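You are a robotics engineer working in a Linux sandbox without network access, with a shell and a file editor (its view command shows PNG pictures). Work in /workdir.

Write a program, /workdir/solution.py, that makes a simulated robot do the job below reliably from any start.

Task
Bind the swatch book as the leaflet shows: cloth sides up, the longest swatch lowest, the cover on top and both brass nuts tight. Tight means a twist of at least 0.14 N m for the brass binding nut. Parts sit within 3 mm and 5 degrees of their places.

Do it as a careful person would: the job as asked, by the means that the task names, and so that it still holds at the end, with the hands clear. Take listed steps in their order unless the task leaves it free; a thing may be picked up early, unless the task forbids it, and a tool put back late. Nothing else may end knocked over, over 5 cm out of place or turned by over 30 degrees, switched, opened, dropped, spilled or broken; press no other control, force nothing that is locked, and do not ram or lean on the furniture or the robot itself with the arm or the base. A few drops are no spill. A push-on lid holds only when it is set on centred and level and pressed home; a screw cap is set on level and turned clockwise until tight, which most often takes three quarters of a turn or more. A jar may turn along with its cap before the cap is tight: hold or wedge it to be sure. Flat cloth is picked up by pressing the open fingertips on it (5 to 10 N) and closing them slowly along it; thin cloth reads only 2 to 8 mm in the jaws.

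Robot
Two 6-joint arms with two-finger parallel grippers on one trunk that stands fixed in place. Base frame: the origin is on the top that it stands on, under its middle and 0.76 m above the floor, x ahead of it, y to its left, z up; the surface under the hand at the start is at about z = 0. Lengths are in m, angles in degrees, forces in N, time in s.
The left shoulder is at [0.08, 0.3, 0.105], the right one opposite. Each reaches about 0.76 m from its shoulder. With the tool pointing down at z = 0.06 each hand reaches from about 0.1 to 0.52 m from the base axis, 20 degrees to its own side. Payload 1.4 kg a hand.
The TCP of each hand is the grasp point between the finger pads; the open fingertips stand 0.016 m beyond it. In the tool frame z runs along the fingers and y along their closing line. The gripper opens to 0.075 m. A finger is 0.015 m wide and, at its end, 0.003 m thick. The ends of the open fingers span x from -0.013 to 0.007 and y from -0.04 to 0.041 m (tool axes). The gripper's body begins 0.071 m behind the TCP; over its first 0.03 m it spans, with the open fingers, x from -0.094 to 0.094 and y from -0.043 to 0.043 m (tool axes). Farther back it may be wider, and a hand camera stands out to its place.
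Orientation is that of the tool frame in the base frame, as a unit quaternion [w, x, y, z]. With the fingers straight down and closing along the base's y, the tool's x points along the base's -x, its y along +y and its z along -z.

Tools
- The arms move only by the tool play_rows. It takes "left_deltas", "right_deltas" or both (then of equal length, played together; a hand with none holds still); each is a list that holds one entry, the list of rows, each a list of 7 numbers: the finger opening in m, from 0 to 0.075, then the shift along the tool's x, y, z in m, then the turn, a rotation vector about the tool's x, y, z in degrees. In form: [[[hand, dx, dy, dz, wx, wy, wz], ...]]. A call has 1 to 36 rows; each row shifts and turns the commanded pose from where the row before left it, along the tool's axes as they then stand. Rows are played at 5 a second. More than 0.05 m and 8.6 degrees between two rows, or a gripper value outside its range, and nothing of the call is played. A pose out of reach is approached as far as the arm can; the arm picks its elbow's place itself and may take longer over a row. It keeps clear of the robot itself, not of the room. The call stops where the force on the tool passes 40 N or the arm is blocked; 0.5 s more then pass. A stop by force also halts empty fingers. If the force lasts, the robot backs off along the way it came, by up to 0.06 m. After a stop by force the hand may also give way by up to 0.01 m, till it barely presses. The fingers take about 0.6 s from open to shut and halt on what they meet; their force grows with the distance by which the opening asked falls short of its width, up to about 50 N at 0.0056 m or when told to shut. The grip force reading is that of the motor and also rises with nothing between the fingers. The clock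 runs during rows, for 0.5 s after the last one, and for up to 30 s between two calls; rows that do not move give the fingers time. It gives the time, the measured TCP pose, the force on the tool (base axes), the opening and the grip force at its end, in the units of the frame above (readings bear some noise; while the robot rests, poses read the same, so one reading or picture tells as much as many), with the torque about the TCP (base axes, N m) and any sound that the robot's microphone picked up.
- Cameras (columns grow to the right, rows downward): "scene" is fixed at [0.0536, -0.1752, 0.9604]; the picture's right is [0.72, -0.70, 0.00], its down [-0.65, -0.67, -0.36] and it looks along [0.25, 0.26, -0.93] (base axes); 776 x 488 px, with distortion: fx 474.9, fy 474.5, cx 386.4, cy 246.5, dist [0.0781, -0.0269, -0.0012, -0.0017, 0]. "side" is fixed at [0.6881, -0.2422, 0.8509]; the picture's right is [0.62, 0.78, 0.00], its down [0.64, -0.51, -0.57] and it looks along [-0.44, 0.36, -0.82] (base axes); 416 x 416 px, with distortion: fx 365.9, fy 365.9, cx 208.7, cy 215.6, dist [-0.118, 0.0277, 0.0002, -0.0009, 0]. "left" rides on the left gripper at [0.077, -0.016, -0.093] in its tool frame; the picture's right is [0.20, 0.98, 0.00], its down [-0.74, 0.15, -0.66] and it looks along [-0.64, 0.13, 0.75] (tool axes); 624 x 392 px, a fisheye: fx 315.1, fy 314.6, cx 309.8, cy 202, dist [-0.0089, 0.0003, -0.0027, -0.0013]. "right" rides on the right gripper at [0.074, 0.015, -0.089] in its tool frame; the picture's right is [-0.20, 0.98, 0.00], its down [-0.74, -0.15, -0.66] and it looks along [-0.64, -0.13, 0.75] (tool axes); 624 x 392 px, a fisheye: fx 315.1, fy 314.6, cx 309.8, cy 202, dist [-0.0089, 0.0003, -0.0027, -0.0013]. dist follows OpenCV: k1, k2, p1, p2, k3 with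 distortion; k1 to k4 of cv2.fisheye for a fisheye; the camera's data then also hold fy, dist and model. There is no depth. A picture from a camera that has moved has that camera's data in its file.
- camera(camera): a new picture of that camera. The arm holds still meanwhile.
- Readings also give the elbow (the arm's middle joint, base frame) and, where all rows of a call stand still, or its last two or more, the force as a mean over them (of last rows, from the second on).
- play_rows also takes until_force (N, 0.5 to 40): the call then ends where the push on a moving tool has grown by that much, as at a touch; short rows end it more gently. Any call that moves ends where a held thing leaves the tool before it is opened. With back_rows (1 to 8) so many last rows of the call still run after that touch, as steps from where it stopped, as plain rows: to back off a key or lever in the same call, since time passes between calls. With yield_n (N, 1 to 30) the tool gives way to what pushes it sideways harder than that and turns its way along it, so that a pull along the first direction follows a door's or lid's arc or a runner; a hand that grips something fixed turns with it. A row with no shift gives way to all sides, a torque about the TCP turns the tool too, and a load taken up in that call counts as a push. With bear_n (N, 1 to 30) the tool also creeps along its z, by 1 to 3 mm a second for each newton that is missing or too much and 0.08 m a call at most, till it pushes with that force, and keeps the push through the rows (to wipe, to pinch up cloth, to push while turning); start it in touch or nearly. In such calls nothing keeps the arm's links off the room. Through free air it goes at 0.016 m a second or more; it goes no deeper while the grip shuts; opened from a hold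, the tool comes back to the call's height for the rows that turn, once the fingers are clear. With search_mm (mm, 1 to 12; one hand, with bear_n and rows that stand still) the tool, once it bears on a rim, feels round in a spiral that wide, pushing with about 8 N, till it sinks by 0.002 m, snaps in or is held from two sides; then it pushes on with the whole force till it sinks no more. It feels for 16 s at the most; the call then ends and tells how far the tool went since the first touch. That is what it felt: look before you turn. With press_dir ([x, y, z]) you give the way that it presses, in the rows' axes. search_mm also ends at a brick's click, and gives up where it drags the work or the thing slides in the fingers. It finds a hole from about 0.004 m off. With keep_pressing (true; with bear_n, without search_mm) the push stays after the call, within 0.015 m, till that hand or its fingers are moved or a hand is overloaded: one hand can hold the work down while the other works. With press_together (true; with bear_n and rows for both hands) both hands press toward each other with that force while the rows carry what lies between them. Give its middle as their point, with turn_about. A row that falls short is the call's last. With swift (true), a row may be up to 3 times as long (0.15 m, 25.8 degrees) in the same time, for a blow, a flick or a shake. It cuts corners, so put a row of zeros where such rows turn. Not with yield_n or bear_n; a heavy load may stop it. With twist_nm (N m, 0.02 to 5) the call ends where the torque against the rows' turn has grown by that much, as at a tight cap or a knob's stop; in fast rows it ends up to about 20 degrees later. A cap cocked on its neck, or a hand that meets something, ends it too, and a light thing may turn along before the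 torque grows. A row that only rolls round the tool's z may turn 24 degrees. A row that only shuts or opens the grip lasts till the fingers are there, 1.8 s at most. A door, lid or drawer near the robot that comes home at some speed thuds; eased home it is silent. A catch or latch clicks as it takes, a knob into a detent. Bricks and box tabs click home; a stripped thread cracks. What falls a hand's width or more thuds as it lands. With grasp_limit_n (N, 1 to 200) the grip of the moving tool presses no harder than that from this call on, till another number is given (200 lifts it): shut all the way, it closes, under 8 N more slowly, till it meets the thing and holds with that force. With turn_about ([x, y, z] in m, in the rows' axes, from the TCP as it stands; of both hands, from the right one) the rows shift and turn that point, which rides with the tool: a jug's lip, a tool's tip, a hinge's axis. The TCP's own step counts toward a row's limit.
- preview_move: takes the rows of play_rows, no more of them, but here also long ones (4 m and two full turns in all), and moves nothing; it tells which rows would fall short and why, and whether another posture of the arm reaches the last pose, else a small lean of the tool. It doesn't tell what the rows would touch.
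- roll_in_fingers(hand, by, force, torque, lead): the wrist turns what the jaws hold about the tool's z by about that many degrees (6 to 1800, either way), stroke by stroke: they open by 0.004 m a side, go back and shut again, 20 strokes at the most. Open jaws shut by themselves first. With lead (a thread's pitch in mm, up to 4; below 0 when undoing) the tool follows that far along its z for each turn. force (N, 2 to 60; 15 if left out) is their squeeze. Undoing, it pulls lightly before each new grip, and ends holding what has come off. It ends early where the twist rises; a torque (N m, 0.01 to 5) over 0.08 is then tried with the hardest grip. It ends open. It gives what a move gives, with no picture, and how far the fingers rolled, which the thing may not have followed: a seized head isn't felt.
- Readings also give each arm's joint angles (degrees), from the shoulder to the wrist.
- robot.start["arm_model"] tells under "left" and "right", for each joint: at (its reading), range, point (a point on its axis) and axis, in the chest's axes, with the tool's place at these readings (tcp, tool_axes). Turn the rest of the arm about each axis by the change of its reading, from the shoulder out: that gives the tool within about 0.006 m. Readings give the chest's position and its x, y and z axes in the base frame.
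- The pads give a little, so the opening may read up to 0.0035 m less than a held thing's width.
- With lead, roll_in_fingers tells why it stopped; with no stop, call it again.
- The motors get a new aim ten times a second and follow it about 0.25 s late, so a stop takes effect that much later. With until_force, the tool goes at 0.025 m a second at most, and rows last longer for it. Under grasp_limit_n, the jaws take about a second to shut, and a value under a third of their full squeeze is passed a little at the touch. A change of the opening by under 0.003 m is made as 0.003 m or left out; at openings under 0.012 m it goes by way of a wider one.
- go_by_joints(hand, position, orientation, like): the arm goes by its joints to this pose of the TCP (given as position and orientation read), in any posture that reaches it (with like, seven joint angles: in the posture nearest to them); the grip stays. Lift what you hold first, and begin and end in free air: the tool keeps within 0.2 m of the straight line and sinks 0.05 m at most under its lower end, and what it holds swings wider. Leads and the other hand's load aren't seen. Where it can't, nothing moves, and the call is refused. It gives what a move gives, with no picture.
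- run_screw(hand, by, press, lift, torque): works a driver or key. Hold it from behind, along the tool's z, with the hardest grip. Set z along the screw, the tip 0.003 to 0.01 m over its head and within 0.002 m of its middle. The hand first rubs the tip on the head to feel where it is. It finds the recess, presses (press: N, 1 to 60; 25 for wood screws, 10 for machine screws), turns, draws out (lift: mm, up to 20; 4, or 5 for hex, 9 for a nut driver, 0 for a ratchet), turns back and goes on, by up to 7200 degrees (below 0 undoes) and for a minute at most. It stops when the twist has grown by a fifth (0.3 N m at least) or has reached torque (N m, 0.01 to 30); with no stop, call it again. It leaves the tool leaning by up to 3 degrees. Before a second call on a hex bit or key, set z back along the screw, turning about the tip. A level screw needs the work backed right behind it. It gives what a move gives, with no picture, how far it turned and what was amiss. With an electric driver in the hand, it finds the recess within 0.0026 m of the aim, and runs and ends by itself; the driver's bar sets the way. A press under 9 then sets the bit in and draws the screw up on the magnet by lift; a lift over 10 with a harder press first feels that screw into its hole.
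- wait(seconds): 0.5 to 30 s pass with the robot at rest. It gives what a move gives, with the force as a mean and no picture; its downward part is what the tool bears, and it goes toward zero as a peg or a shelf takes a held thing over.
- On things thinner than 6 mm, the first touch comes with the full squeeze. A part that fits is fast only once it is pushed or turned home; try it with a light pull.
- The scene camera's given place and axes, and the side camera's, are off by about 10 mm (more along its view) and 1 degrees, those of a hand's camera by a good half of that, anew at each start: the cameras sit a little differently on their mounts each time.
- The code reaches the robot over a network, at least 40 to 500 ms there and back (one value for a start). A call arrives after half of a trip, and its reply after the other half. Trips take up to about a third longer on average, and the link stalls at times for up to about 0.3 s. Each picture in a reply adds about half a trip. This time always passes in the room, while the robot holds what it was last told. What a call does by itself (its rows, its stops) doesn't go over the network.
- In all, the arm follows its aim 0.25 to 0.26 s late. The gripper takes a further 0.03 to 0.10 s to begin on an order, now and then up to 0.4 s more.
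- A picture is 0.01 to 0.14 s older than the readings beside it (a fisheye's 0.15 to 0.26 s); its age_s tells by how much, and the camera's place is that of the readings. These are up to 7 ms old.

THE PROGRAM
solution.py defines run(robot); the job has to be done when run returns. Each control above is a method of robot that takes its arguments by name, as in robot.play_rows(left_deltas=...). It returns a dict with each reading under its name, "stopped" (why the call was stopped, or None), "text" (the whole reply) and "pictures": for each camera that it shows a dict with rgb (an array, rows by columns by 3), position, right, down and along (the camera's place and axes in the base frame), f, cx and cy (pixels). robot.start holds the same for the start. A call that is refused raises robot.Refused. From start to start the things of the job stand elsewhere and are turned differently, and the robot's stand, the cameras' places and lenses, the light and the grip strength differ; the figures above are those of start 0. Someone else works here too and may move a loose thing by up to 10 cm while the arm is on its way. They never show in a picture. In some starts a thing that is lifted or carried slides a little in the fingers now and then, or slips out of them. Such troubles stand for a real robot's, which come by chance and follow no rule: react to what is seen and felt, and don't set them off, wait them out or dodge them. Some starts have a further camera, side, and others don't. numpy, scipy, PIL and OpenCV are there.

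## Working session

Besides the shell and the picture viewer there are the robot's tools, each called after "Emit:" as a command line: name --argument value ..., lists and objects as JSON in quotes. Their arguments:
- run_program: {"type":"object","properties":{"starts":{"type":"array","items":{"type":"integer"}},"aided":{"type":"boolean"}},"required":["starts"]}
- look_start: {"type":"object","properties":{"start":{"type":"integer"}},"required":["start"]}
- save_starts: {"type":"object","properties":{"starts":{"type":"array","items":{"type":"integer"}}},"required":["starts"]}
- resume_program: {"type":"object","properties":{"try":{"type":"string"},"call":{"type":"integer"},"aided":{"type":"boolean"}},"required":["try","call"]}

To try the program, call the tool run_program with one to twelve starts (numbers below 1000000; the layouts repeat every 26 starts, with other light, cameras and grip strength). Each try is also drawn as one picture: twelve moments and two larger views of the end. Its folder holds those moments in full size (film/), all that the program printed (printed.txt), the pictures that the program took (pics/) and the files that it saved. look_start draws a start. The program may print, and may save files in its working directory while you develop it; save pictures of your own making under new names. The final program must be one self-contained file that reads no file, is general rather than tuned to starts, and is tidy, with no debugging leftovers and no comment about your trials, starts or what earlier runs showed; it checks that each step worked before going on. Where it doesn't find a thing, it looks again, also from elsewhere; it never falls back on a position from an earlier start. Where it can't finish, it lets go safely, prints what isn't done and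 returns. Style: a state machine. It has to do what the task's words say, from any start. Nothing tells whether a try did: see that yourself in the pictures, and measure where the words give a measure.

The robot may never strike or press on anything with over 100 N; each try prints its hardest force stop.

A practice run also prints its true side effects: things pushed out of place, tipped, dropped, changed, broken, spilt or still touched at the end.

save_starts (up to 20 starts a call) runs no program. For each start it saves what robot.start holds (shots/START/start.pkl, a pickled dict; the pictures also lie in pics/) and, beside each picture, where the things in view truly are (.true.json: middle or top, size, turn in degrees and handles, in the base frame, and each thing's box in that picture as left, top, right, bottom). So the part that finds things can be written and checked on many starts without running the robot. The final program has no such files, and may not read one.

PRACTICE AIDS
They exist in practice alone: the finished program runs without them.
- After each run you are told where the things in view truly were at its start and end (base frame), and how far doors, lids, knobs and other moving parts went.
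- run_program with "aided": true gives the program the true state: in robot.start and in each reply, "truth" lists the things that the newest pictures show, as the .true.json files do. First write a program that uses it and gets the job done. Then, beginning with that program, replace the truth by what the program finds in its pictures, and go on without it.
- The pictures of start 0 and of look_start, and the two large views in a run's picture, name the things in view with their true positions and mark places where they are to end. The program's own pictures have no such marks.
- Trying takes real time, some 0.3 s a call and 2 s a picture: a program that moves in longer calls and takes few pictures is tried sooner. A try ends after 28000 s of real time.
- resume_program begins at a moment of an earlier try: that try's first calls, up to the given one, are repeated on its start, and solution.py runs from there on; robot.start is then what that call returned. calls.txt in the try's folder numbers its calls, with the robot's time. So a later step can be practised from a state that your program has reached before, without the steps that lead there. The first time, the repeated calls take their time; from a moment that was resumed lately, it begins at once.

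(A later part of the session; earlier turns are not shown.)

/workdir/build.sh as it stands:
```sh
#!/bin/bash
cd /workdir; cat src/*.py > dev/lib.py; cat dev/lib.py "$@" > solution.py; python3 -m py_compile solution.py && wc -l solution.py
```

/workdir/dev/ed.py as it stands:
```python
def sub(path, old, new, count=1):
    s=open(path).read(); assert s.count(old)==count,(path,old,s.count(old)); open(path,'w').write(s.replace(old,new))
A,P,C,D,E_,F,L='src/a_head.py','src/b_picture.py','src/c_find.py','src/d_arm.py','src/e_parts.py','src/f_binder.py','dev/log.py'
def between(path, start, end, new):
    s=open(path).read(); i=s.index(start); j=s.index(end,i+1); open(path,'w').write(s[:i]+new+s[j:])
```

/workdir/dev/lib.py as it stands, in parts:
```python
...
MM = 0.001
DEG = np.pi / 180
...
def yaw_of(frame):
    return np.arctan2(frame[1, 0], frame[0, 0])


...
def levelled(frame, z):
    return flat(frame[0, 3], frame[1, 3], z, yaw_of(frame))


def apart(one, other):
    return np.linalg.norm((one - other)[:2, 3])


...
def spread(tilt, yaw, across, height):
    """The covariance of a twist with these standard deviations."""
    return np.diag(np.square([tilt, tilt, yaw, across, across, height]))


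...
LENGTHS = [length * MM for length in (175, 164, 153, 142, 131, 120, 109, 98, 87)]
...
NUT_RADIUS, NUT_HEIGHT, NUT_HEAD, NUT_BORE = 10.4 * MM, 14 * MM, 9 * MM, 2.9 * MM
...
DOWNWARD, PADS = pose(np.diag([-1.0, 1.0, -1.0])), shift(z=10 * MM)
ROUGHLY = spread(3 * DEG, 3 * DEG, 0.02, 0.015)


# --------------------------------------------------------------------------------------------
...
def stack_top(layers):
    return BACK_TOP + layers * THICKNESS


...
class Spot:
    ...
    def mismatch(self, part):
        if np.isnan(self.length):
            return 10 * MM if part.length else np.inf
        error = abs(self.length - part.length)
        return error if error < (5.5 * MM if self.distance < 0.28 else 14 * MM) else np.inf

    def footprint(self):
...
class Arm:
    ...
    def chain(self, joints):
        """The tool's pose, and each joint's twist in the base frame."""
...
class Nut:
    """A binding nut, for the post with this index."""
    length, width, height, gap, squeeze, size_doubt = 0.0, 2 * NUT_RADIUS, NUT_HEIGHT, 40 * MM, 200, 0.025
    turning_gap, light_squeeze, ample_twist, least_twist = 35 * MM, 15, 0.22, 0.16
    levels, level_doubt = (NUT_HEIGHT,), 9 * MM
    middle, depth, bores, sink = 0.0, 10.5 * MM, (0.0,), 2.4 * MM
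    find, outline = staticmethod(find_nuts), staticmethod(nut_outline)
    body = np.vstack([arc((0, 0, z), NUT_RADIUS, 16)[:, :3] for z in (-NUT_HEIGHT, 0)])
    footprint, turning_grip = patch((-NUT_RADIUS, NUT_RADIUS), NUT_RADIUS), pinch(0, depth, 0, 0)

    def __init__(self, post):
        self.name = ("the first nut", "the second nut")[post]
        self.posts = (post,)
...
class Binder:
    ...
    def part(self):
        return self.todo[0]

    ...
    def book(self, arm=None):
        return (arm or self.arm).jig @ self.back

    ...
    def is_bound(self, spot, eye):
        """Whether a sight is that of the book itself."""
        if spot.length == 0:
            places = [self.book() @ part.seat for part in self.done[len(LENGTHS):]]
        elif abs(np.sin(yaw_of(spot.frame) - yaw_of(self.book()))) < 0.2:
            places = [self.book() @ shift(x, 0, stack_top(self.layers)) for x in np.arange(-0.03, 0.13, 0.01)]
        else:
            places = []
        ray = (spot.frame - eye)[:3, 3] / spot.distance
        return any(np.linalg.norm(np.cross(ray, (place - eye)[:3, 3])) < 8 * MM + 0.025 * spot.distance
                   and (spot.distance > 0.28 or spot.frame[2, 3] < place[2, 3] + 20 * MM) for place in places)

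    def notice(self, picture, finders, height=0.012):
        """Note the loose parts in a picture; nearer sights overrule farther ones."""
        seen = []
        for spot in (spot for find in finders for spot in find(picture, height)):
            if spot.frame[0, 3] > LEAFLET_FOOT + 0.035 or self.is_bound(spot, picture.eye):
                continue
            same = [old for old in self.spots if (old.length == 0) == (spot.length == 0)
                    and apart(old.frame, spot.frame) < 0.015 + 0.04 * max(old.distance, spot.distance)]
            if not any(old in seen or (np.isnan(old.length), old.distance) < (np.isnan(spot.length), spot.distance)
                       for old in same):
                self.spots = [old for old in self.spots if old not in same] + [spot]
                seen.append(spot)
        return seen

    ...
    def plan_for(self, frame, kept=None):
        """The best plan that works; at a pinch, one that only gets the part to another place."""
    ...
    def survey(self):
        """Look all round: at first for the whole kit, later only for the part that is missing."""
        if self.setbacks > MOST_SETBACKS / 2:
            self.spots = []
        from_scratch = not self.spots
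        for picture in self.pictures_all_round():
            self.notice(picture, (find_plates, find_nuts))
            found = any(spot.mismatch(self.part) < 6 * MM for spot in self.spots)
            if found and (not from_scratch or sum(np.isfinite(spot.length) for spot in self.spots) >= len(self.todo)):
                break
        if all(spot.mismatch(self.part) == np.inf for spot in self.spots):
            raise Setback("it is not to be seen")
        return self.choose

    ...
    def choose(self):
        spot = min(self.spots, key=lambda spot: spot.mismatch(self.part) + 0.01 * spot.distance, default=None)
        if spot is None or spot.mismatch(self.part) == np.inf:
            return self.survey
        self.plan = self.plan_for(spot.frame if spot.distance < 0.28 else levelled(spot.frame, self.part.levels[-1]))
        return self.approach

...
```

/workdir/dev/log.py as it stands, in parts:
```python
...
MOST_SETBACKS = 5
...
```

```bash
cd /workdir && python3 - <<'E'
exec(open('/workdir/dev/ed.py').read())
sub(A,'''ROUGHLY = spread(3 * DEG, 3 * DEG, 0.02, 0.015)
''','''ROUGHLY = spread(3 * DEG, 3 * DEG, 0.02, 0.015)
NEAR, FAR = 0.28, 0.6
''')
sub(C,'''        return error if error < (5.5 * MM if self.distance < 0.28 else 14 * MM) else np.inf
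''','''        return error if error < (5.5 * MM if self.distance < NEAR else 14 * MM) else np.inf
''')
sub(E_,'''levels, level_doubt = (NUT_HEIGHT,), 9 * MM''','''levels, level_doubt = (stack_top(len(LENGTHS)) + NUT_HEIGHT, NUT_HEIGHT), 9 * MM''')
sub(F,'''        elif abs(np.sin(yaw_of(spot.frame) - yaw_of(self.book()))) < 0.2:
''','''        elif spot.distance < NEAR and spot.mismatch(self.part) < 4 * MM:
            return apart(spot.frame, self.book()) < 5 * MM
        elif abs(np.sin(yaw_of(spot.frame) - yaw_of(self.book()))) < 0.2:
''')
sub(F,"(spot.distance > 0.28 or","(spot.distance > NEAR or")
sub(F,'''        """Note the loose parts in a picture; nearer sights overrule farther ones."""
        seen = []
        for spot in (spot for find in finders for spot in find(picture, height)):
''','''        """Note the loose parts in a picture, after a setback also on the book; nearer sights overrule farther ones."""
        seen, heights = [], [height] + [stack_top(self.layers) + self.part.height] * (self.setbacks > 0)
        for spot in chain(*(find(picture, height) for find, height in product(finders, heights))):
''')
sub(F,'''        if self.setbacks > MOST_SETBACKS / 2:
            self.spots = []
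''','''        self.spots = [replace(spot, distance=FAR) for spot in self.spots if self.setbacks <= MOST_SETBACKS / 2]
''')
sub(F,'''        self.plan = self.plan_for(spot.frame if spot.distance < 0.28 else levelled(spot.frame, self.part.levels[-1]))
''','''        height_tells = spot.distance < NEAR or spot.frame[2, 3] > 0.045
        self.plan = self.plan_for(spot.frame if height_tells else levelled(spot.frame, self.part.levels[-1]))
''')
E
grep -n "0\.28" src/*.py | cut -c1-150; ./build.sh && (timeout 280 python3 dev/mock.py 7 0.05 1 2>&1 | tail -3 | cut -c1-200); ./build.sh dev/dbg.py dev/log.py
```

```text
src/a_head.py:122:NEAR, FAR = 0.28, 0.6
1641 solution.py
  95.4 #43 finish [0] left
Not done: the swatch of 175 mm, the swatch of 164 mm, the swatch of 153 mm, the swatch of 142 mm, the swatch of 131 mm, the swatch of 120 mm, the swatch of 109 mm, the swatch of 98 mm, the cover, the 
END 105.59999999999998 46 11
1750 solution.py
```

```bash
cd /workdir && ./build.sh && (timeout 280 python3 dev/mock.py 7 0.05 1 2>&1 | tail -42 | cut -c1-160); cat dev/mock.py | cut -c1-200
```

```text
1641 solution.py
   9.6 #2 recover [0] left
  11.8 #4 locate_jig [0] left
    ! 11 play_rows {} 
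  SETBACK the left arm was stopped: force
Setback with the swatch of 175 mm: the left arm was stopped: force
  27.6 #11 recover [0] left
    ! 12 play_rows {} 
  29.8 #13 locate_jig [0] left
  45.6 #19 survey [0] right
    ! 21 play_rows {} 
  SETBACK the left arm was stopped: force
Setback with the swatch of 175 mm: the left arm was stopped: force
  58.2 #21 recover [0] left
    seen 175@(328,-26,17,-78) 164@(178,507,17,-110) 153@(417,415,17,-110) 142@(164,-76,17,-78) 131@(253,463,17,-110) 120@(416,-36,17,-78) 109@(251,-75,17,-78) 9
  60.4 #24 choose [0] left
    plan right (327.5 -25.6 17.0 yaw -78.0 tilt 0.0 0.0) R 8  over 0
  60.4 #25 approach [0] left
    seen 175@(328,-26,17,-78) 164@(178,507,17,-110) 153@(417,415,17,-110) 142@(164,-76,17,-78) 131@(253,463,17,-110) 120@(416,-36,17,-78) 109@(251,-75,17,-78) 9
  SETBACK it is no longer under the hand
Setback with the swatch of 175 mm: it is no longer under the hand
  74.0 #28 recover [0] right
    seen 175@(328,-26,17,-78) 164@(178,507,17,-110) 153@(417,415,17,-110) 142@(164,-76,17,-78) 131@(253,463,17,-110) 120@(416,-36,17,-78) 109@(251,-75,17,-78) 9
  76.2 #31 choose [0] right
    plan right (327.5 -25.6 17.0 yaw -78.0 tilt 0.0 0.0) R 8  over 0
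  76.2 #32 approach [0] right
    ! 33 play_rows {} 
  SETBACK the right arm was stopped: force
Setback with the swatch of 175 mm: the right arm was stopped: force
  77.8 #33 recover [0] right
    seen 175@(328,-26,17,-78) 164@(178,507,17,-110) 153@(417,415,17,-110) 142@(164,-76,17,-78) 131@(253,463,17,-110) 120@(416,-36,17,-78) 109@(251,-75,17,-78) 9
  80.0 #36 choose [0] right
    plan left (327.5 -25.6 17.0 yaw -78.0 tilt 0.0 0.0) S 15  over 0
  80.0 #37 approach [0] right
    seen 175@(328,-26,17,-78) 164@(178,507,17,-110) 153@(417,415,17,-110) 142@(164,-76,17,-78) 131@(253,463,17,-110) 120@(416,-36,17,-78) 109@(251,-75,17,-78) 9
    measure (338.0 -75.0 15.0 yaw -78.0 tilt 0.0 0.0) spine:18/18 near:50/50 far:50/50 hole 0:20/20 hole 1:20/20 end:14/14 
    plan left (327.5 -25.6 17.0 yaw -78.0 tilt 0.0 0.0) S 15  over 0
  93.2 #41 grasp [0] left
  SETBACK it is no longer under the hand
Setback with the swatch of 175 mm: it is no longer under the hand
  95.4 #43 finish [0] left
Not done: the swatch of 175 mm, the swatch of 164 mm, the swatch of 153 mm, the swatch of 142 mm, the swatch of 131 mm, the swatch of 120 mm, the swatch of 109 
END 105.59999999999998 46 11
"""control-flow smoke test: ideal arm, vision that agrees with every guess"""
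import sys, random; sys.path.insert(0,'/workdir/dev')
exec(open('/workdir/dev/off.py').read())
from base import load, truth
s=int(sys.argv[1]); fail=float(sys.argv[2]) if len(sys.argv)>2 else 0; random.seed(int(sys.argv[3]) if len(sys.argv)>3 else 0)
class Mock:
    class Refused(Exception): pass
    def __init__(m): m.start=load(s); m.r={k:v for k,v in m.start.items() if k!='pictures'}; m.r.update(stopped=None,text=''); m.calls=0
    def play_rows(m,**k):
        side='left' if 'left_deltas' in k else 'right'; rows=k[side+'_deltas'][0]; a=m.B.arms[side]; T=a.command; q=a.joints
        assert 1<=len(rows)<=36
        for r in rows:
            lim=3 if k.get('swift') else 1
            assert np.linalg.norm(r[1:4])<=.05*lim and np.linalg.norm(r[4:])<=8.6*lim and 0<=r[0]<=.075,(r,k.keys())
            T=T@twist(np.r_[np.radians(r[4:]),r[1:4]]); q=a.solve(T,q,a.chain)[0]
        x,y,z,w=Rotation.from_matrix(T[:3,:3]).as_quat(); j=np.zeros(7); j[a.JOINTS]=np.degrees(q)
        m.r={**m.r,side+'_position':T[:3,3],side+'_orientation':[w,x,y,z],side+'_joint angles':j,side+'_opening':rows[-1][0] or m.B.part.width,'t':m.r['t']+.2*len(rows)+.8,
             "stopped":"torque" if 'twist_nm' in k and m.B.turns>5.3 else 'force' if random.random()<fail else None}
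        return m.r
    def camera(m,camera): return {**m.r,'pictures':{camera:m.start['pictures'][camera]}}
    def preview_move(m,**k): return {**m.r,"text":"ok"}
def fit(p,outline,guess,doubt,reach=6,mask=None,start=None):
    runs=outline(inverse(guess)[:3,3]); ok=random.random()>fail*8
    f=Fit(guess,np.eye(6),{k:len(v)*ok for k,v in runs.items()},{k:len(v) for k,v in runs.items()},1.); LAST.setdefault('fits',[]).append(f); return f
Picture.fit=fit; Picture.best_shift=lambda p,o,g,*a:g
T=truth(s); SP=[]
for x in T:
    if 'canvas swatch' in x['name'] or 'book cover' in x['name']: SP.append((x['size'][0],flat(*x['centre'][:2],.017,x['yaw']*DEG)@shift(-x['size'][0]/2-SPINE)))
    if 'binding nut' in x['name']: SP.append((0.,flat(*x['centre'][:2],.014,0)))
def finder(nut):
    def f(p,h):
        for l,fr in SP:
            if (l==0)==nut: yield Spot(l,fr,.2)
    return f
find_plates,find_nuts=finder(False),finder(True); Plate.find,Nut.find=staticmethod(find_plates),staticmethod(find_nuts)
JIG=flat(.28,.06+JIG_MIDDLE,0,-90*DEG)
find_jig=lambda p: Fit(inverse(p.eye)@JIG,np.eye(6),{},{},1.)
_g=Binder.grasp
def grasp(B):
    SP[:]=[x for x in SP if apart(x[1],B.plan.frame)>.01]; return _g(B)
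Binder.grasp=grasp
_l=Binder.lower_and_let_go
def low(B,place,floor):
    if floor<.005: SP.append((B.part.length,place))
    return _l(B,place,floor)
Binder.lower_and_let_go=low
Face.cloth_end=lambda f,*a: m.B.part.length+SPINE
m=Mock(); B=m.B=Binder(Proxy(m)); B.run(); print('END',B.robot.t,B.robot.n,len(B.todo))
```

```bash
cd /workdir && ./build.sh dev/dbg.py dev/log.py
```

```text
1750 solution.py
```

Emit:
run_program --starts '[80,81,82,84,85,89,92,95,96,97,100,101]' --aided true

```text
start 80: the program ran to its end; ended at 804 s after 451 calls; force stops 0; side effects: none; picture: runs/020_start80/film.png
truly, at the start (base frame, m): blue canvas swatch middle [0.314, -0.108, 0.015], turned -87.0 degrees; beige canvas swatch middle [0.172, 0.369, 0.015], turned -89.0 degrees; green canvas swatch middle [0.427, 0.373, 0.015], turned -89.0 degrees; yellow canvas swatch middle [0.144, -0.115, 0.015], turned -87.0 degrees; red canvas swatch middle [0.257, 0.37, 0.015], turned -89.0 degrees; grey canvas swatch middle [0.399, -0.104, 0.015], turned -87.0 degrees; teal canvas swatch middle [0.229, -0.112, 0.015], turned -87.0 degrees; orange canvas swatch middle [0.342, 0.371, 0.015], turned -89.0 degrees; swatch book cover middle [0.436, 0.123, 0.015], turned -106.0 degrees; brass binding nut middle [0.441, -0.012, 0.007], turned 2.0 degrees; brass binding nut middle [0.415, 0.205, 0.007], turned -3.0 degrees; rain hood middle [0.36, -0.3, 0.016], turned 0.0 degrees; swatch rest middle [0.299, 0.371, 0.007], turned -89.0 degrees; cover pole middle [0.38, -0.45, 0.099], turned 0.0 degrees; knurled hood nut middle [0.5, -0.39, 0.012], turned 0.0 degrees; cracked louver middle [0.23, -0.31, 0.017], turned 0.0 degrees
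truly, at the end (base frame, m): blue canvas swatch middle [0.28, 0.162, 0.013], turned -89.0 degrees; beige canvas swatch middle [0.28, 0.168, 0.017], turned -89.0 degrees; green canvas swatch middle [0.281, 0.174, 0.021], turned -89.0 degrees; yellow canvas swatch middle [0.279, 0.179, 0.025], turned -89.0 degrees; red canvas swatch middle [0.28, 0.185, 0.029], turned -89.0 degrees; grey canvas swatch middle [0.279, 0.19, 0.033], turned -89.0 degrees; teal canvas swatch middle [0.279, 0.196, 0.037], turned -89.0 degrees; orange canvas swatch middle [0.28, 0.201, 0.041], turned -89.0 degrees; swatch book cover middle [0.279, 0.207, 0.045], turned -89.0 degrees; brass binding nut middle [0.28, 0.188, 0.054], turned 165.0 degrees; brass binding nut middle [0.279, 0.236, 0.054], turned -22.0 degrees; scrap tray middle [0.215, -0.46, 0.014], turned 0.0 degrees; cracked louver middle [0.23, -0.31, 0.017], turned 0.0 degrees; swatch rest middle [0.299, 0.371, 0.007], turned -89.0 degrees; cover pole middle [0.38, -0.45, 0.099], turned 0.0 degrees; rain hood middle [0.36, -0.3, 0.016], turned 0.0 degrees
Setback with the swatch of 120 mm: it is not in the fingers as it should be
Setback with the second nut: it has slid too far in the fingers
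The book is bound.

start 81: the program ran to its end; ended at 796 s after 383 calls; force stops 0; side effects: none; picture: runs/020_start81/film.png
truly, at the start (base frame, m): blue canvas swatch middle [0.363, -0.087, 0.015], turned -83.0 degrees; beige canvas swatch middle [0.16, 0.461, 0.015], turned -106.0 degrees; green canvas swatch middle [0.405, 0.392, 0.015], turned -106.0 degrees; yellow canvas swatch middle [0.194, -0.109, 0.015], turned -83.0 degrees; red canvas swatch middle [0.242, 0.438, 0.015], turned -106.0 degrees; grey canvas swatch middle [0.447, -0.076, 0.015], turned -83.0 degrees; teal canvas swatch middle [0.279, -0.098, 0.015], turned -83.0 degrees; orange canvas swatch middle [0.323, 0.415, 0.015], turned -106.0 degrees; swatch book cover middle [0.393, 0.087, 0.015], turned -102.0 degrees; brass binding nut middle [0.383, 0.191, 0.007], turned 160.0 degrees; brass binding nut middle [0.475, 0.279, 0.007], turned 2.0 degrees; rain hood middle [0.36, -0.3, 0.016], turned 0.0 degrees; cover pole middle [0.38, -0.45, 0.099], turned 0.0 degrees; knurled hood nut middle [0.5, -0.39, 0.012], turned 0.0 degrees; cracked louver middle [0.23, -0.31, 0.017], turned 0.0 degrees; swatch rest middle [0.282, 0.427, 0.007], turned -106.0 degrees
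truly, at the end (base frame, m): blue canvas swatch middle [0.281, 0.162, 0.013], turned -89.0 degrees; beige canvas swatch middle [0.281, 0.168, 0.017], turned -88.0 degrees; green canvas swatch middle [0.281, 0.173, 0.021], turned -88.0 degrees; yellow canvas swatch middle [0.281, 0.178, 0.025], turned -88.0 degrees; red canvas swatch middle [0.279, 0.184, 0.029], turned -90.0 degrees; grey canvas swatch middle [0.279, 0.189, 0.033], turned -90.0 degrees; teal canvas swatch middle [0.279, 0.195, 0.037], turned -90.0 degrees; orange canvas swatch middle [0.279, 0.201, 0.041], turned -89.0 degrees; swatch book cover middle [0.279, 0.206, 0.045], turned -88.0 degrees; brass binding nut middle [0.279, 0.236, 0.054], turned 152.0 degrees; brass binding nut middle [0.28, 0.188, 0.054], turned -28.0 degrees; scrap tray middle [0.215, -0.46, 0.014], turned 0.0 degrees; swatch rest middle [0.282, 0.427, 0.007], turned -106.0 degrees; cracked louver middle [0.23, -0.31, 0.017], turned 0.0 degrees; cover pole middle [0.38, -0.45, 0.099], turned 0.0 degrees; rain hood middle [0.36, -0.3, 0.016], turned 0.0 degrees
The book is bound.

start 82: the program ran to its end; ended at 725 s after 480 calls; force stops 0; side effects: none; picture: runs/020_start82/film.png
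truly, at the start (base frame, m): blue canvas swatch middle [0.317, -0.173, 0.015], turned -112.0 degrees; beige canvas swatch middle [0.167, 0.321, 0.015], turned -84.0 degrees; green canvas swatch middle [0.42, 0.348, 0.015], turned -84.0 degrees; yellow canvas swatch middle [0.159, -0.109, 0.015], turned -112.0 degrees; red canvas swatch middle [0.251, 0.33, 0.015], turned -84.0 degrees; grey canvas swatch middle [0.396, -0.204, 0.015], turned -112.0 degrees; teal canvas swatch middle [0.238, -0.141, 0.015], turned -112.0 degrees; orange canvas swatch middle [0.336, 0.339, 0.015], turned -84.0 degrees; swatch book cover middle [0.439, 0.074, 0.015], turned -115.0 degrees; brass binding nut middle [0.379, 0.185, 0.007], turned -84.0 degrees; brass binding nut middle [0.473, -0.015, 0.007], turned -36.0 degrees; rain hood middle [0.36, -0.4, 0.016], turned 0.0 degrees; swatch rest middle [0.293, 0.335, 0.007], turned -84.0 degrees; swatch rest middle [0.277, -0.157, 0.007], turned -112.0 degrees; cracked louver middle [0.23, -0.41, 0.017], turned 0.0 degrees; knurled hood nut middle [0.5, -0.49, 0.012], turned 0.0 degrees
truly, at the end (base frame, m): blue canvas swatch middle [0.281, 0.062, 0.013], turned -89.0 degrees; beige canvas swatch middle [0.279, 0.069, 0.017], turned -90.0 degrees; green canvas swatch middle [0.279, 0.074, 0.021], turned -90.0 degrees; yellow canvas swatch middle [0.28, 0.079, 0.025], turned -90.0 degrees; red canvas swatch middle [0.279, 0.085, 0.029], turned -89.0 degrees; grey canvas swatch middle [0.28, 0.091, 0.033], turned -89.0 degrees; teal canvas swatch middle [0.28, 0.096, 0.037], turned -89.0 degrees; orange canvas swatch middle [0.279, 0.102, 0.041], turned -89.0 degrees; swatch book cover middle [0.279, 0.107, 0.045], turned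 -90.0 degrees; brass binding nut middle [0.279, 0.137, 0.054], turned -108.0 degrees; brass binding nut middle [0.28, 0.089, 0.054], turned 68.0 degrees; cracked louver middle [0.23, -0.41, 0.017], turned 0.0 degrees; scrap tray middle [0.215, -0.56, 0.014], turned 0.0 degrees; swatch rest middle [0.293, 0.335, 0.007], turned -84.0 degrees; cover pole middle [0.38, -0.55, 0.099], turned 0.0 degrees; rain hood middle [0.36, -0.4, 0.016], turned 0.0 degrees
Setback with the swatch of 164 mm: the left arm was stopped: stopped in row 5 (left hand): the held thing left the tool; the commanded pose is now the measured one
Setback with the swatch of 164 mm: it is not where it was seen
The book is bound.

start 84: the program ran to its end; ended at 816 s after 452 calls; force stops 0; side effects: none; picture: runs/020_start84/film.png
truly, at the start (base frame, m): blue canvas swatch middle [0.37, -0.21, 0.015], turned -109.0 degrees; beige canvas swatch middle [0.193, 0.281, 0.015], turned -68.0 degrees; green canvas swatch middle [0.429, 0.377, 0.015], turned -68.0 degrees; yellow canvas swatch middle [0.209, -0.155, 0.015], turned -109.0 degrees; red canvas swatch middle [0.272, 0.313, 0.015], turned -68.0 degrees; grey canvas swatch middle [0.451, -0.237, 0.015], turned -109.0 degrees; teal canvas swatch middle [0.29, -0.182, 0.015], turned -109.0 degrees; orange canvas swatch middle [0.35, 0.345, 0.015], turned -68.0 degrees; swatch book cover middle [0.415, 0.027, 0.015], turned -84.0 degrees; brass binding nut middle [0.132, 0.077, 0.007], turned 136.0 degrees; brass binding nut middle [0.378, 0.181, 0.007], turned -71.0 degrees; swatch rest middle [0.311, 0.329, 0.007], turned -68.0 degrees; rain hood middle [0.36, -0.4, 0.016], turned 0.0 degrees; swatch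 rest middle [0.33, -0.196, 0.007], turned -109.0 degrees; cracked louver middle [0.23, -0.41, 0.017], turned 0.0 degrees; knurled hood nut middle [0.5, -0.49, 0.012], turned 0.0 degrees
truly, at the end (base frame, m): blue canvas swatch middle [0.245, 0.212, 0.019], turned 112.0 degrees; beige canvas swatch middle [0.247, 0.207, 0.023], turned 113.0 degrees; green canvas swatch middle [0.249, 0.203, 0.027], turned 112.0 degrees; yellow canvas swatch middle [0.251, 0.197, 0.031], turned 112.0 degrees; red canvas swatch middle [0.253, 0.192, 0.034], turned 113.0 degrees; grey canvas swatch middle [0.255, 0.187, 0.038], turned 113.0 degrees; teal canvas swatch middle [0.258, 0.182, 0.042], turned 112.0 degrees; orange canvas swatch middle [0.26, 0.177, 0.046], turned 113.0 degrees; swatch book cover middle [0.262, 0.171, 0.05], turned 112.0 degrees; brass binding nut middle [0.273, 0.142, 0.061], turned -33.0 degrees; brass binding nut middle [0.378, 0.181, 0.007], turned -71.0 degrees; cracked louver middle [0.23, -0.41, 0.017], turned 0.0 degrees; scrap tray middle [0.215, -0.56, 0.014], turned 0.0 degrees; rain hood middle [0.36, -0.4, 0.016], turned 0.0 degrees; cover pole middle [0.38, -0.55, 0.099], turned 0.0 degrees; swatch rest middle [0.311, 0.329, 0.007], turned -68.0 degrees
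Setback with the swatch of 164 mm: it is not where it was seen
Setback with the first nut: it is not on its post
Setback with the first nut: it is not on its post
Setback with the first nut: it is not on its post
Setback with the first nut: it is not on its post
Setback with the first nut: it is not on its post
Setback with the first nut: it is not on its post
Not done: the first nut, the second nut

start 85: the program ran to its end; ended at 706 s after 373 calls; force stops 0; side effects: none; picture: runs/020_start85/film.png
truly, at the start (base frame, m): blue canvas swatch middle [0.338, -0.075, 0.015], turned -78.0 degrees; beige canvas swatch middle [0.163, 0.465, 0.015], turned -110.0 degrees; green canvas swatch middle [0.403, 0.378, 0.015], turned -110.0 degrees; yellow canvas swatch middle [0.171, -0.109, 0.015], turned -78.0 degrees; red canvas swatch middle [0.243, 0.436, 0.015], turned -110.0 degrees; grey canvas swatch middle [0.421, -0.058, 0.015], turned -78.0 degrees; teal canvas swatch middle [0.255, -0.092, 0.015], turned -78.0 degrees; orange canvas swatch middle [0.323, 0.407, 0.015], turned -110.0 degrees; swatch book cover middle [0.404, 0.22, 0.015], turned -118.0 degrees; brass binding nut middle [0.148, 0.183, 0.007], turned 33.0 degrees; brass binding nut middle [0.169, 0.059, 0.007], turned -137.0 degrees; rain hood middle [0.36, -0.3, 0.016], turned 0.0 degrees; swatch rest middle [0.404, 0.22, 0.007], turned -118.0 degrees; cover pole middle [0.38, -0.45, 0.099], turned 0.0 degrees; knurled hood nut middle [0.5, -0.39, 0.012], turned 0.0 degrees; cracked louver middle [0.23, -0.31, 0.017], turned 0.0 degrees
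truly, at the end (base frame, m): blue canvas swatch middle [0.281, 0.162, 0.013], turned -89.0 degrees; beige canvas swatch middle [0.28, 0.168, 0.017], turned -90.0 degrees; green canvas swatch middle [0.28, 0.172, 0.021], turned -90.0 degrees; yellow canvas swatch middle [0.28, 0.177, 0.025], turned -90.0 degrees; red canvas swatch middle [0.28, 0.183, 0.029], turned -90.0 degrees; grey canvas swatch middle [0.28, 0.189, 0.033], turned -90.0 degrees; teal canvas swatch middle [0.281, 0.195, 0.037], turned -90.0 degrees; orange canvas swatch middle [0.28, 0.2, 0.041], turned -90.0 degrees; swatch book cover middle [0.28, 0.205, 0.045], turned -90.0 degrees; brass binding nut middle [0.281, 0.188, 0.054], turned -159.0 degrees; brass binding nut middle [0.281, 0.236, 0.054], turned 33.0 degrees; scrap tray middle [0.215, -0.46, 0.014], turned 0.0 degrees; swatch rest middle [0.282, 0.421, 0.007], turned -110.0 degrees; cracked louver middle [0.23, -0.31, 0.017], turned 0.0 degrees; cover pole middle [0.38, -0.45, 0.099], turned 0.0 degrees; rain hood middle [0.36, -0.3, 0.016], turned 0.0 degrees
The book is bound.

start 89: the program ran to its end; ended at 842 s after 430 calls; force stops 0; side effects: none; picture: runs/020_start89/film.png
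truly, at the start (base frame, m): blue canvas swatch middle [0.388, -0.115, 0.015], turned -87.0 degrees; beige canvas swatch middle [0.201, 0.34, 0.015], turned -86.0 degrees; green canvas swatch middle [0.455, 0.359, 0.015], turned -86.0 degrees; yellow canvas swatch middle [0.218, -0.124, 0.015], turned -87.0 degrees; red canvas swatch middle [0.286, 0.346, 0.015], turned -86.0 degrees; grey canvas swatch middle [0.473, -0.11, 0.015], turned -87.0 degrees; teal canvas swatch middle [0.303, -0.119, 0.015], turned -87.0 degrees; orange canvas swatch middle [0.37, 0.353, 0.015], turned -86.0 degrees; swatch book cover middle [0.385, 0.109, 0.015], turned -102.0 degrees; brass binding nut middle [0.325, -0.014, 0.007], turned 49.0 degrees; brass binding nut middle [0.37, 0.196, 0.007], turned 87.0 degrees; rain hood middle [0.36, -0.35, 0.016], turned 0.0 degrees; swatch rest middle [0.327, 0.35, 0.007], turned -86.0 degrees; knurled hood nut middle [0.5, -0.44, 0.012], turned 0.0 degrees; cracked louver middle [0.23, -0.36, 0.017], turned 0.0 degrees; cover pole middle [0.38, -0.5, 0.099], turned 0.0 degrees
truly, at the end (base frame, m): blue canvas swatch middle [0.281, 0.113, 0.013], turned -88.0 degrees; beige canvas swatch middle [0.281, 0.117, 0.017], turned -88.0 degrees; green canvas swatch middle [0.28, 0.124, 0.021], turned -90.0 degrees; yellow canvas swatch middle [0.28, 0.128, 0.025], turned -89.0 degrees; red canvas swatch middle [0.28, 0.134, 0.029], turned -89.0 degrees; grey canvas swatch middle [0.279, 0.139, 0.033], turned -90.0 degrees; teal canvas swatch middle [0.279, 0.144, 0.037], turned -90.0 degrees; orange canvas swatch middle [0.279, 0.15, 0.041], turned -89.0 degrees; swatch book cover middle [0.279, 0.156, 0.045], turned -89.0 degrees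; brass binding nut middle [0.279, 0.186, 0.054], turned 159.0 degrees; brass binding nut middle [0.28, 0.138, 0.054], turned 49.0 degrees; scrap tray middle [0.215, -0.51, 0.014], turned 0.0 degrees; cracked louver middle [0.23, -0.36, 0.017], turned 0.0 degrees; cover pole middle [0.38, -0.5, 0.099], turned 0.0 degrees; swatch rest middle [0.327, 0.35, 0.007], turned -86.0 degrees; rain hood middle [0.36, -0.35, 0.016], turned 0.0 degrees
Setback with the swatch of 164 mm: it is not where it was seen
The book is bound.

start 92: the program ran to its end; ended at 650 s after 366 calls; force stops 0; side effects: none; picture: runs/020_start92/film.png
truly, at the start (base frame, m): blue canvas swatch middle [0.292, -0.098, 0.015], turned -68.0 degrees; beige canvas swatch middle [0.19, 0.359, 0.015], turned -74.0 degrees; green canvas swatch middle [0.435, 0.43, 0.015], turned -74.0 degrees; yellow canvas swatch middle [0.135, -0.162, 0.015], turned -68.0 degrees; red canvas swatch middle [0.271, 0.383, 0.015], turned -74.0 degrees; grey canvas swatch middle [0.371, -0.066, 0.015], turned -68.0 degrees; teal canvas swatch middle [0.214, -0.13, 0.015], turned -68.0 degrees; orange canvas swatch middle [0.353, 0.406, 0.015], turned -74.0 degrees; swatch book cover middle [0.443, 0.186, 0.015], turned -88.0 degrees; brass binding nut middle [0.362, 0.148, 0.007], turned 95.0 degrees; brass binding nut middle [0.167, 0.215, 0.007], turned -18.0 degrees; rain hood middle [0.36, -0.3, 0.016], turned 0.0 degrees; swatch rest middle [0.443, 0.186, 0.007], turned -88.0 degrees; swatch rest middle [0.312, 0.395, 0.007], turned -74.0 degrees; cover pole middle [0.38, -0.45, 0.099], turned 0.0 degrees; knurled hood nut middle [0.5, -0.39, 0.012], turned 0.0 degrees
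truly, at the end (base frame, m): blue canvas swatch middle [0.281, 0.162, 0.013], turned -89.0 degrees; beige canvas swatch middle [0.28, 0.168, 0.017], turned -89.0 degrees; green canvas swatch middle [0.28, 0.173, 0.021], turned -90.0 degrees; yellow canvas swatch middle [0.28, 0.179, 0.025], turned -90.0 degrees; red canvas swatch middle [0.28, 0.183, 0.029], turned -90.0 degrees; grey canvas swatch middle [0.28, 0.189, 0.033], turned -91.0 degrees; teal canvas swatch middle [0.279, 0.194, 0.037], turned -91.0 degrees; orange canvas swatch middle [0.279, 0.2, 0.041], turned -90.0 degrees; swatch book cover middle [0.279, 0.206, 0.045], turned -90.0 degrees; brass binding nut middle [0.28, 0.188, 0.054], turned 171.0 degrees; brass binding nut middle [0.28, 0.236, 0.054], turned 154.0 degrees; scrap tray middle [0.215, -0.46, 0.014], turned 0.0 degrees; cracked louver middle [0.23, -0.31, 0.017], turned 0.0 degrees; cover pole middle [0.38, -0.45, 0.099], turned 0.0 degrees; swatch rest middle [0.312, 0.394, 0.007], turned -74.0 degrees; rain hood middle [0.36, -0.3, 0.016], turned 0.0 degrees
The book is bound.

start 95: the program ran to its end; ended at 761 s after 373 calls; force stops 0; side effects: none; picture: runs/020_start95/film.png
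truly, at the start (base frame, m): blue canvas swatch middle [0.317, -0.096, 0.015], turned -83.0 degrees; beige canvas swatch middle [0.204, 0.402, 0.015], turned -107.0 degrees; green canvas swatch middle [0.448, 0.329, 0.015], turned -107.0 degrees; yellow canvas swatch middle [0.148, -0.118, 0.015], turned -83.0 degrees; red canvas swatch middle [0.286, 0.378, 0.015], turned -107.0 degrees; grey canvas swatch middle [0.401, -0.085, 0.015], turned -83.0 degrees; teal canvas swatch middle [0.232, -0.107, 0.015], turned -83.0 degrees; orange canvas swatch middle [0.367, 0.353, 0.015], turned -107.0 degrees; swatch book cover middle [0.418, 0.155, 0.015], turned -80.0 degrees; brass binding nut middle [0.384, 0.08, 0.007], turned -6.0 degrees; brass binding nut middle [0.201, 0.026, 0.007], turned -121.0 degrees; rain hood middle [0.36, -0.3, 0.016], turned 0.0 degrees; swatch rest middle [0.326, 0.366, 0.007], turned -107.0 degrees; cover pole middle [0.38, -0.45, 0.099], turned 0.0 degrees; knurled hood nut middle [0.5, -0.39, 0.012], turned 0.0 degrees; swatch rest middle [0.418, 0.155, 0.007], turned -80.0 degrees
truly, at the end (base frame, m): blue canvas swatch middle [0.282, 0.161, 0.013], turned -88.0 degrees; beige canvas swatch middle [0.28, 0.166, 0.017], turned -91.0 degrees; green canvas swatch middle [0.281, 0.172, 0.021], turned -89.0 degrees; yellow canvas swatch middle [0.28, 0.177, 0.025], turned -89.0 degrees; red canvas swatch middle [0.281, 0.183, 0.029], turned -89.0 degrees; grey canvas swatch middle [0.28, 0.188, 0.033], turned -90.0 degrees; teal canvas swatch middle [0.28, 0.194, 0.037], turned -90.0 degrees; orange canvas swatch middle [0.28, 0.2, 0.041], turned -89.0 degrees; swatch book cover middle [0.28, 0.206, 0.045], turned -90.0 degrees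; brass binding nut middle [0.28, 0.188, 0.054], turned 143.0 degrees; brass binding nut middle [0.28, 0.236, 0.054], turned 73.0 degrees; scrap tray middle [0.215, -0.46, 0.014], turned 0.0 degrees; cracked louver middle [0.23, -0.31, 0.017], turned 0.0 degrees; swatch rest middle [0.326, 0.366, 0.007], turned -107.0 degrees; cover pole middle [0.38, -0.45, 0.099], turned 0.0 degrees; rain hood middle [0.36, -0.3, 0.016], turned 0.0 degrees
Setback with the cover: it is not where it was seen
The book is bound.

start 96: the program ran to its end; ended at 76 s after 43 calls; force stops 0; side effects: none; picture: runs/020_start96/film.png
truly, at the start (base frame, m): blue canvas swatch middle [0.301, -0.103, 0.015], turned -105.0 degrees; beige canvas swatch middle [0.166, 0.386, 0.015], turned -91.0 degrees; green canvas swatch middle [0.421, 0.383, 0.015], turned -91.0 degrees; yellow canvas swatch middle [0.137, -0.06, 0.015], turned -105.0 degrees; red canvas swatch middle [0.251, 0.385, 0.015], turned -91.0 degrees; grey canvas swatch middle [0.383, -0.124, 0.015], turned -105.0 degrees; teal canvas swatch middle [0.219, -0.082, 0.015], turned -105.0 degrees; orange canvas swatch middle [0.336, 0.384, 0.015], turned -91.0 degrees; swatch book cover middle [0.427, 0.204, 0.015], turned -89.0 degrees; brass binding nut middle [0.184, 0.208, 0.007], turned 9.0 degrees; brass binding nut middle [0.483, -0.15, 0.007], turned 104.0 degrees; rain hood middle [0.36, -0.3, 0.016], turned 0.0 degrees; swatch rest middle [0.427, 0.204, 0.007], turned -89.0 degrees; swatch rest middle [0.293, 0.385, 0.007], turned -91.0 degrees; cover pole middle [0.38, -0.45, 0.099], turned 0.0 degrees; knurled hood nut middle [0.5, -0.39, 0.012], turned 0.0 degrees
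truly, at the end (base frame, m): blue canvas swatch middle [0.301, -0.103, 0.015], turned -105.0 degrees; beige canvas swatch middle [0.166, 0.386, 0.015], turned -91.0 degrees; green canvas swatch middle [0.421, 0.383, 0.015], turned -91.0 degrees; yellow canvas swatch middle [0.137, -0.06, 0.015], turned -105.0 degrees; red canvas swatch middle [0.251, 0.385, 0.015], turned -91.0 degrees; grey canvas swatch middle [0.383, -0.124, 0.015], turned -105.0 degrees; teal canvas swatch middle [0.219, -0.082, 0.015], turned -105.0 degrees; orange canvas swatch middle [0.336, 0.384, 0.015], turned -91.0 degrees; swatch book cover middle [0.427, 0.204, 0.015], turned -89.0 degrees; brass binding nut middle [0.184, 0.208, 0.007], turned 9.0 degrees; brass binding nut middle [0.483, -0.15, 0.007], turned 104.0 degrees; rain hood middle [0.36, -0.3, 0.016], turned 0.0 degrees; cracked louver middle [0.23, -0.31, 0.017], turned 0.0 degrees; swatch rest middle [0.26, -0.092, 0.007], turned -105.0 degrees; swatch rest middle [0.293, 0.385, 0.007], turned -91.0 degrees; cover pole middle [0.38, -0.45, 0.099], turned 0.0 degrees
Setback with the swatch of 175 mm: the right arm was stopped: it fell short
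Setback with the swatch of 175 mm: the right arm was stopped: it fell short
Setback with the swatch of 175 mm: the right arm was stopped: it fell short
Setback with the swatch of 175 mm: the right arm was stopped: it fell short
Setback with the swatch of 175 mm: the right arm was stopped: it fell short
Setback with the swatch of 175 mm: the right arm was stopped: it fell short
While clearing the hands: the right arm was stopped: it fell short
Not done: the swatch of 175 mm, the swatch of 164 mm, the swatch of 153 mm, the swatch of 142 mm, the swatch of 131 mm, the swatch of 120 mm, the swatch of 109 mm, the swatch of 98 mm, the cover, the first nut, the second nut

start 97: the program ran to its end; ended at 768 s after 375 calls; force stops 0; side effects: none; picture: runs/020_start97/film.png
truly, at the start (base frame, m): blue canvas swatch middle [0.295, -0.103, 0.015], turned -78.0 degrees; beige canvas swatch middle [0.218, 0.37, 0.015], turned -68.0 degrees; green canvas swatch middle [0.454, 0.466, 0.015], turned -68.0 degrees; yellow canvas swatch middle [0.129, -0.137, 0.015], turned -78.0 degrees; red canvas swatch middle [0.297, 0.402, 0.015], turned -68.0 degrees; grey canvas swatch middle [0.379, -0.086, 0.015], turned -78.0 degrees; teal canvas swatch middle [0.212, -0.12, 0.015], turned -78.0 degrees; orange canvas swatch middle [0.375, 0.434, 0.015], turned -68.0 degrees; swatch book cover middle [0.389, 0.176, 0.015], turned -99.0 degrees; brass binding nut middle [0.486, 0.16, 0.007], turned -177.0 degrees; brass binding nut middle [0.337, 0.015, 0.007], turned -176.0 degrees; rain hood middle [0.36, -0.3, 0.016], turned 0.0 degrees; swatch rest middle [0.389, 0.176, 0.007], turned -99.0 degrees; cover pole middle [0.38, -0.45, 0.099], turned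 0.0 degrees; swatch rest middle [0.335, 0.418, 0.007], turned -68.0 degrees; knurled hood nut middle [0.5, -0.39, 0.012], turned 0.0 degrees
truly, at the end (base frame, m): blue canvas swatch middle [0.28, 0.162, 0.013], turned -89.0 degrees; beige canvas swatch middle [0.28, 0.168, 0.017], turned -90.0 degrees; green canvas swatch middle [0.279, 0.174, 0.021], turned -90.0 degrees; yellow canvas swatch middle [0.28, 0.179, 0.025], turned -90.0 degrees; red canvas swatch middle [0.28, 0.183, 0.029], turned -89.0 degrees; grey canvas swatch middle [0.279, 0.189, 0.033], turned -90.0 degrees; teal canvas swatch middle [0.279, 0.194, 0.037], turned -90.0 degrees; orange canvas swatch middle [0.279, 0.2, 0.041], turned -90.0 degrees; swatch book cover middle [0.28, 0.206, 0.045], turned -89.0 degrees; brass binding nut middle [0.28, 0.189, 0.054], turned 157.0 degrees; brass binding nut middle [0.28, 0.236, 0.054], turned -23.0 degrees; scrap tray middle [0.215, -0.46, 0.014], turned 0.0 degrees; cracked louver middle [0.23, -0.31, 0.017], turned 0.0 degrees; swatch rest middle [0.335, 0.418, 0.007], turned -68.0 degrees; cover pole middle [0.38, -0.45, 0.099], turned 0.0 degrees; rain hood middle [0.36, -0.3, 0.016], turned 0.0 degrees
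The book is bound.

start 100: the program ran to its end; ended at 811 s after 435 calls; force stops 0; side effects: none; picture: runs/020_start100/film.png
truly, at the start (base frame, m): blue canvas swatch middle [0.371, -0.209, 0.015], turned -83.0 degrees; beige canvas swatch middle [0.237, 0.333, 0.015], turned -98.0 degrees; green canvas swatch middle [0.49, 0.299, 0.015], turned -98.0 degrees; yellow canvas swatch middle [0.202, -0.23, 0.015], turned -83.0 degrees; red canvas swatch middle [0.322, 0.322, 0.015], turned -98.0 degrees; grey canvas swatch middle [0.455, -0.199, 0.015], turned -83.0 degrees; teal canvas swatch middle [0.287, -0.22, 0.015], turned -83.0 degrees; orange canvas swatch middle [0.406, 0.311, 0.015], turned -98.0 degrees; swatch book cover middle [0.433, 0.012, 0.015], turned -109.0 degrees; brass binding nut middle [0.131, -0.037, 0.007], turned -41.0 degrees; brass binding nut middle [0.401, 0.142, 0.007], turned 25.0 degrees; swatch rest middle [0.363, 0.316, 0.007], turned -98.0 degrees; rain hood middle [0.36, -0.4, 0.016], turned 0.0 degrees; swatch rest middle [0.328, -0.215, 0.007], turned -83.0 degrees; cracked louver middle [0.23, -0.41, 0.017], turned 0.0 degrees; knurled hood nut middle [0.5, -0.49, 0.012], turned 0.0 degrees
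truly, at the end (base frame, m): blue canvas swatch middle [0.279, 0.062, 0.013], turned -89.0 degrees; beige canvas swatch middle [0.279, 0.068, 0.017], turned -90.0 degrees; green canvas swatch middle [0.279, 0.073, 0.021], turned -89.0 degrees; yellow canvas swatch middle [0.279, 0.079, 0.025], turned -89.0 degrees; red canvas swatch middle [0.279, 0.085, 0.029], turned -89.0 degrees; grey canvas swatch middle [0.28, 0.09, 0.033], turned -88.0 degrees; teal canvas swatch middle [0.279, 0.096, 0.037], turned -89.0 degrees; orange canvas swatch middle [0.279, 0.101, 0.041], turned -89.0 degrees; swatch book cover middle [0.279, 0.107, 0.045], turned -89.0 degrees; brass binding nut middle [0.279, 0.137, 0.054], turned -14.0 degrees; brass binding nut middle [0.28, 0.089, 0.054], turned -23.0 degrees; cracked louver middle [0.23, -0.41, 0.017], turned 0.0 degrees; scrap tray middle [0.215, -0.56, 0.014], turned 0.0 degrees; rain hood middle [0.36, -0.4, 0.016], turned 0.0 degrees; cover pole middle [0.38, -0.55, 0.099], turned 0.0 degrees; swatch rest middle [0.363, 0.316, 0.007], turned -98.0 degrees
The book is bound.

start 101: the program ran to its end; ended at 673 s after 359 calls; force stops 0; side effects: none; picture: runs/020_start101/film.png
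truly, at the start (base frame, m): blue canvas swatch middle [0.29, -0.08, 0.015], turned -73.0 degrees; beige canvas swatch middle [0.167, 0.413, 0.015], turned -81.0 degrees; green canvas swatch middle [0.419, 0.451, 0.015], turned -81.0 degrees; yellow canvas swatch middle [0.127, -0.128, 0.015], turned -73.0 degrees; red canvas swatch middle [0.251, 0.425, 0.015], turned -81.0 degrees; grey canvas swatch middle [0.371, -0.056, 0.015], turned -73.0 degrees; teal canvas swatch middle [0.208, -0.104, 0.015], turned -73.0 degrees; orange canvas swatch middle [0.335, 0.438, 0.015], turned -81.0 degrees; swatch book cover middle [0.394, 0.242, 0.015], turned -70.0 degrees; brass binding nut middle [0.435, 0.161, 0.007], turned 15.0 degrees; brass binding nut middle [0.164, 0.115, 0.007], turned 87.0 degrees; rain hood middle [0.36, -0.3, 0.016], turned 0.0 degrees; cover pole middle [0.38, -0.45, 0.099], turned 0.0 degrees; knurled hood nut middle [0.5, -0.39, 0.012], turned 0.0 degrees; cracked louver middle [0.23, -0.31, 0.017], turned 0.0 degrees; swatch rest middle [0.292, 0.432, 0.007], turned -81.0 degrees
truly, at the end (base frame, m): blue canvas swatch middle [0.28, 0.162, 0.013], turned -89.0 degrees; beige canvas swatch middle [0.28, 0.168, 0.017], turned -89.0 degrees; green canvas swatch middle [0.28, 0.173, 0.021], turned -89.0 degrees; yellow canvas swatch middle [0.28, 0.179, 0.025], turned -89.0 degrees; red canvas swatch middle [0.28, 0.184, 0.029], turned -89.0 degrees; grey canvas swatch middle [0.28, 0.189, 0.033], turned -89.0 degrees; teal canvas swatch middle [0.279, 0.195, 0.037], turned -89.0 degrees; orange canvas swatch middle [0.279, 0.201, 0.041], turned -89.0 degrees; swatch book cover middle [0.279, 0.207, 0.045], turned -90.0 degrees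; brass binding nut middle [0.28, 0.188, 0.054], turned -14.0 degrees; brass binding nut middle [0.279, 0.236, 0.054], turned -107.0 degrees; scrap tray middle [0.215, -0.46, 0.014], turned 0.0 degrees; swatch rest middle [0.292, 0.432, 0.007], turned -81.0 degrees; cracked louver middle [0.23, -0.31, 0.017], turned 0.0 degrees; cover pole middle [0.38, -0.45, 0.099], turned 0.0 degrees; rain hood middle [0.36, -0.3, 0.016], turned 0.0 degrees
The book is bound.
```

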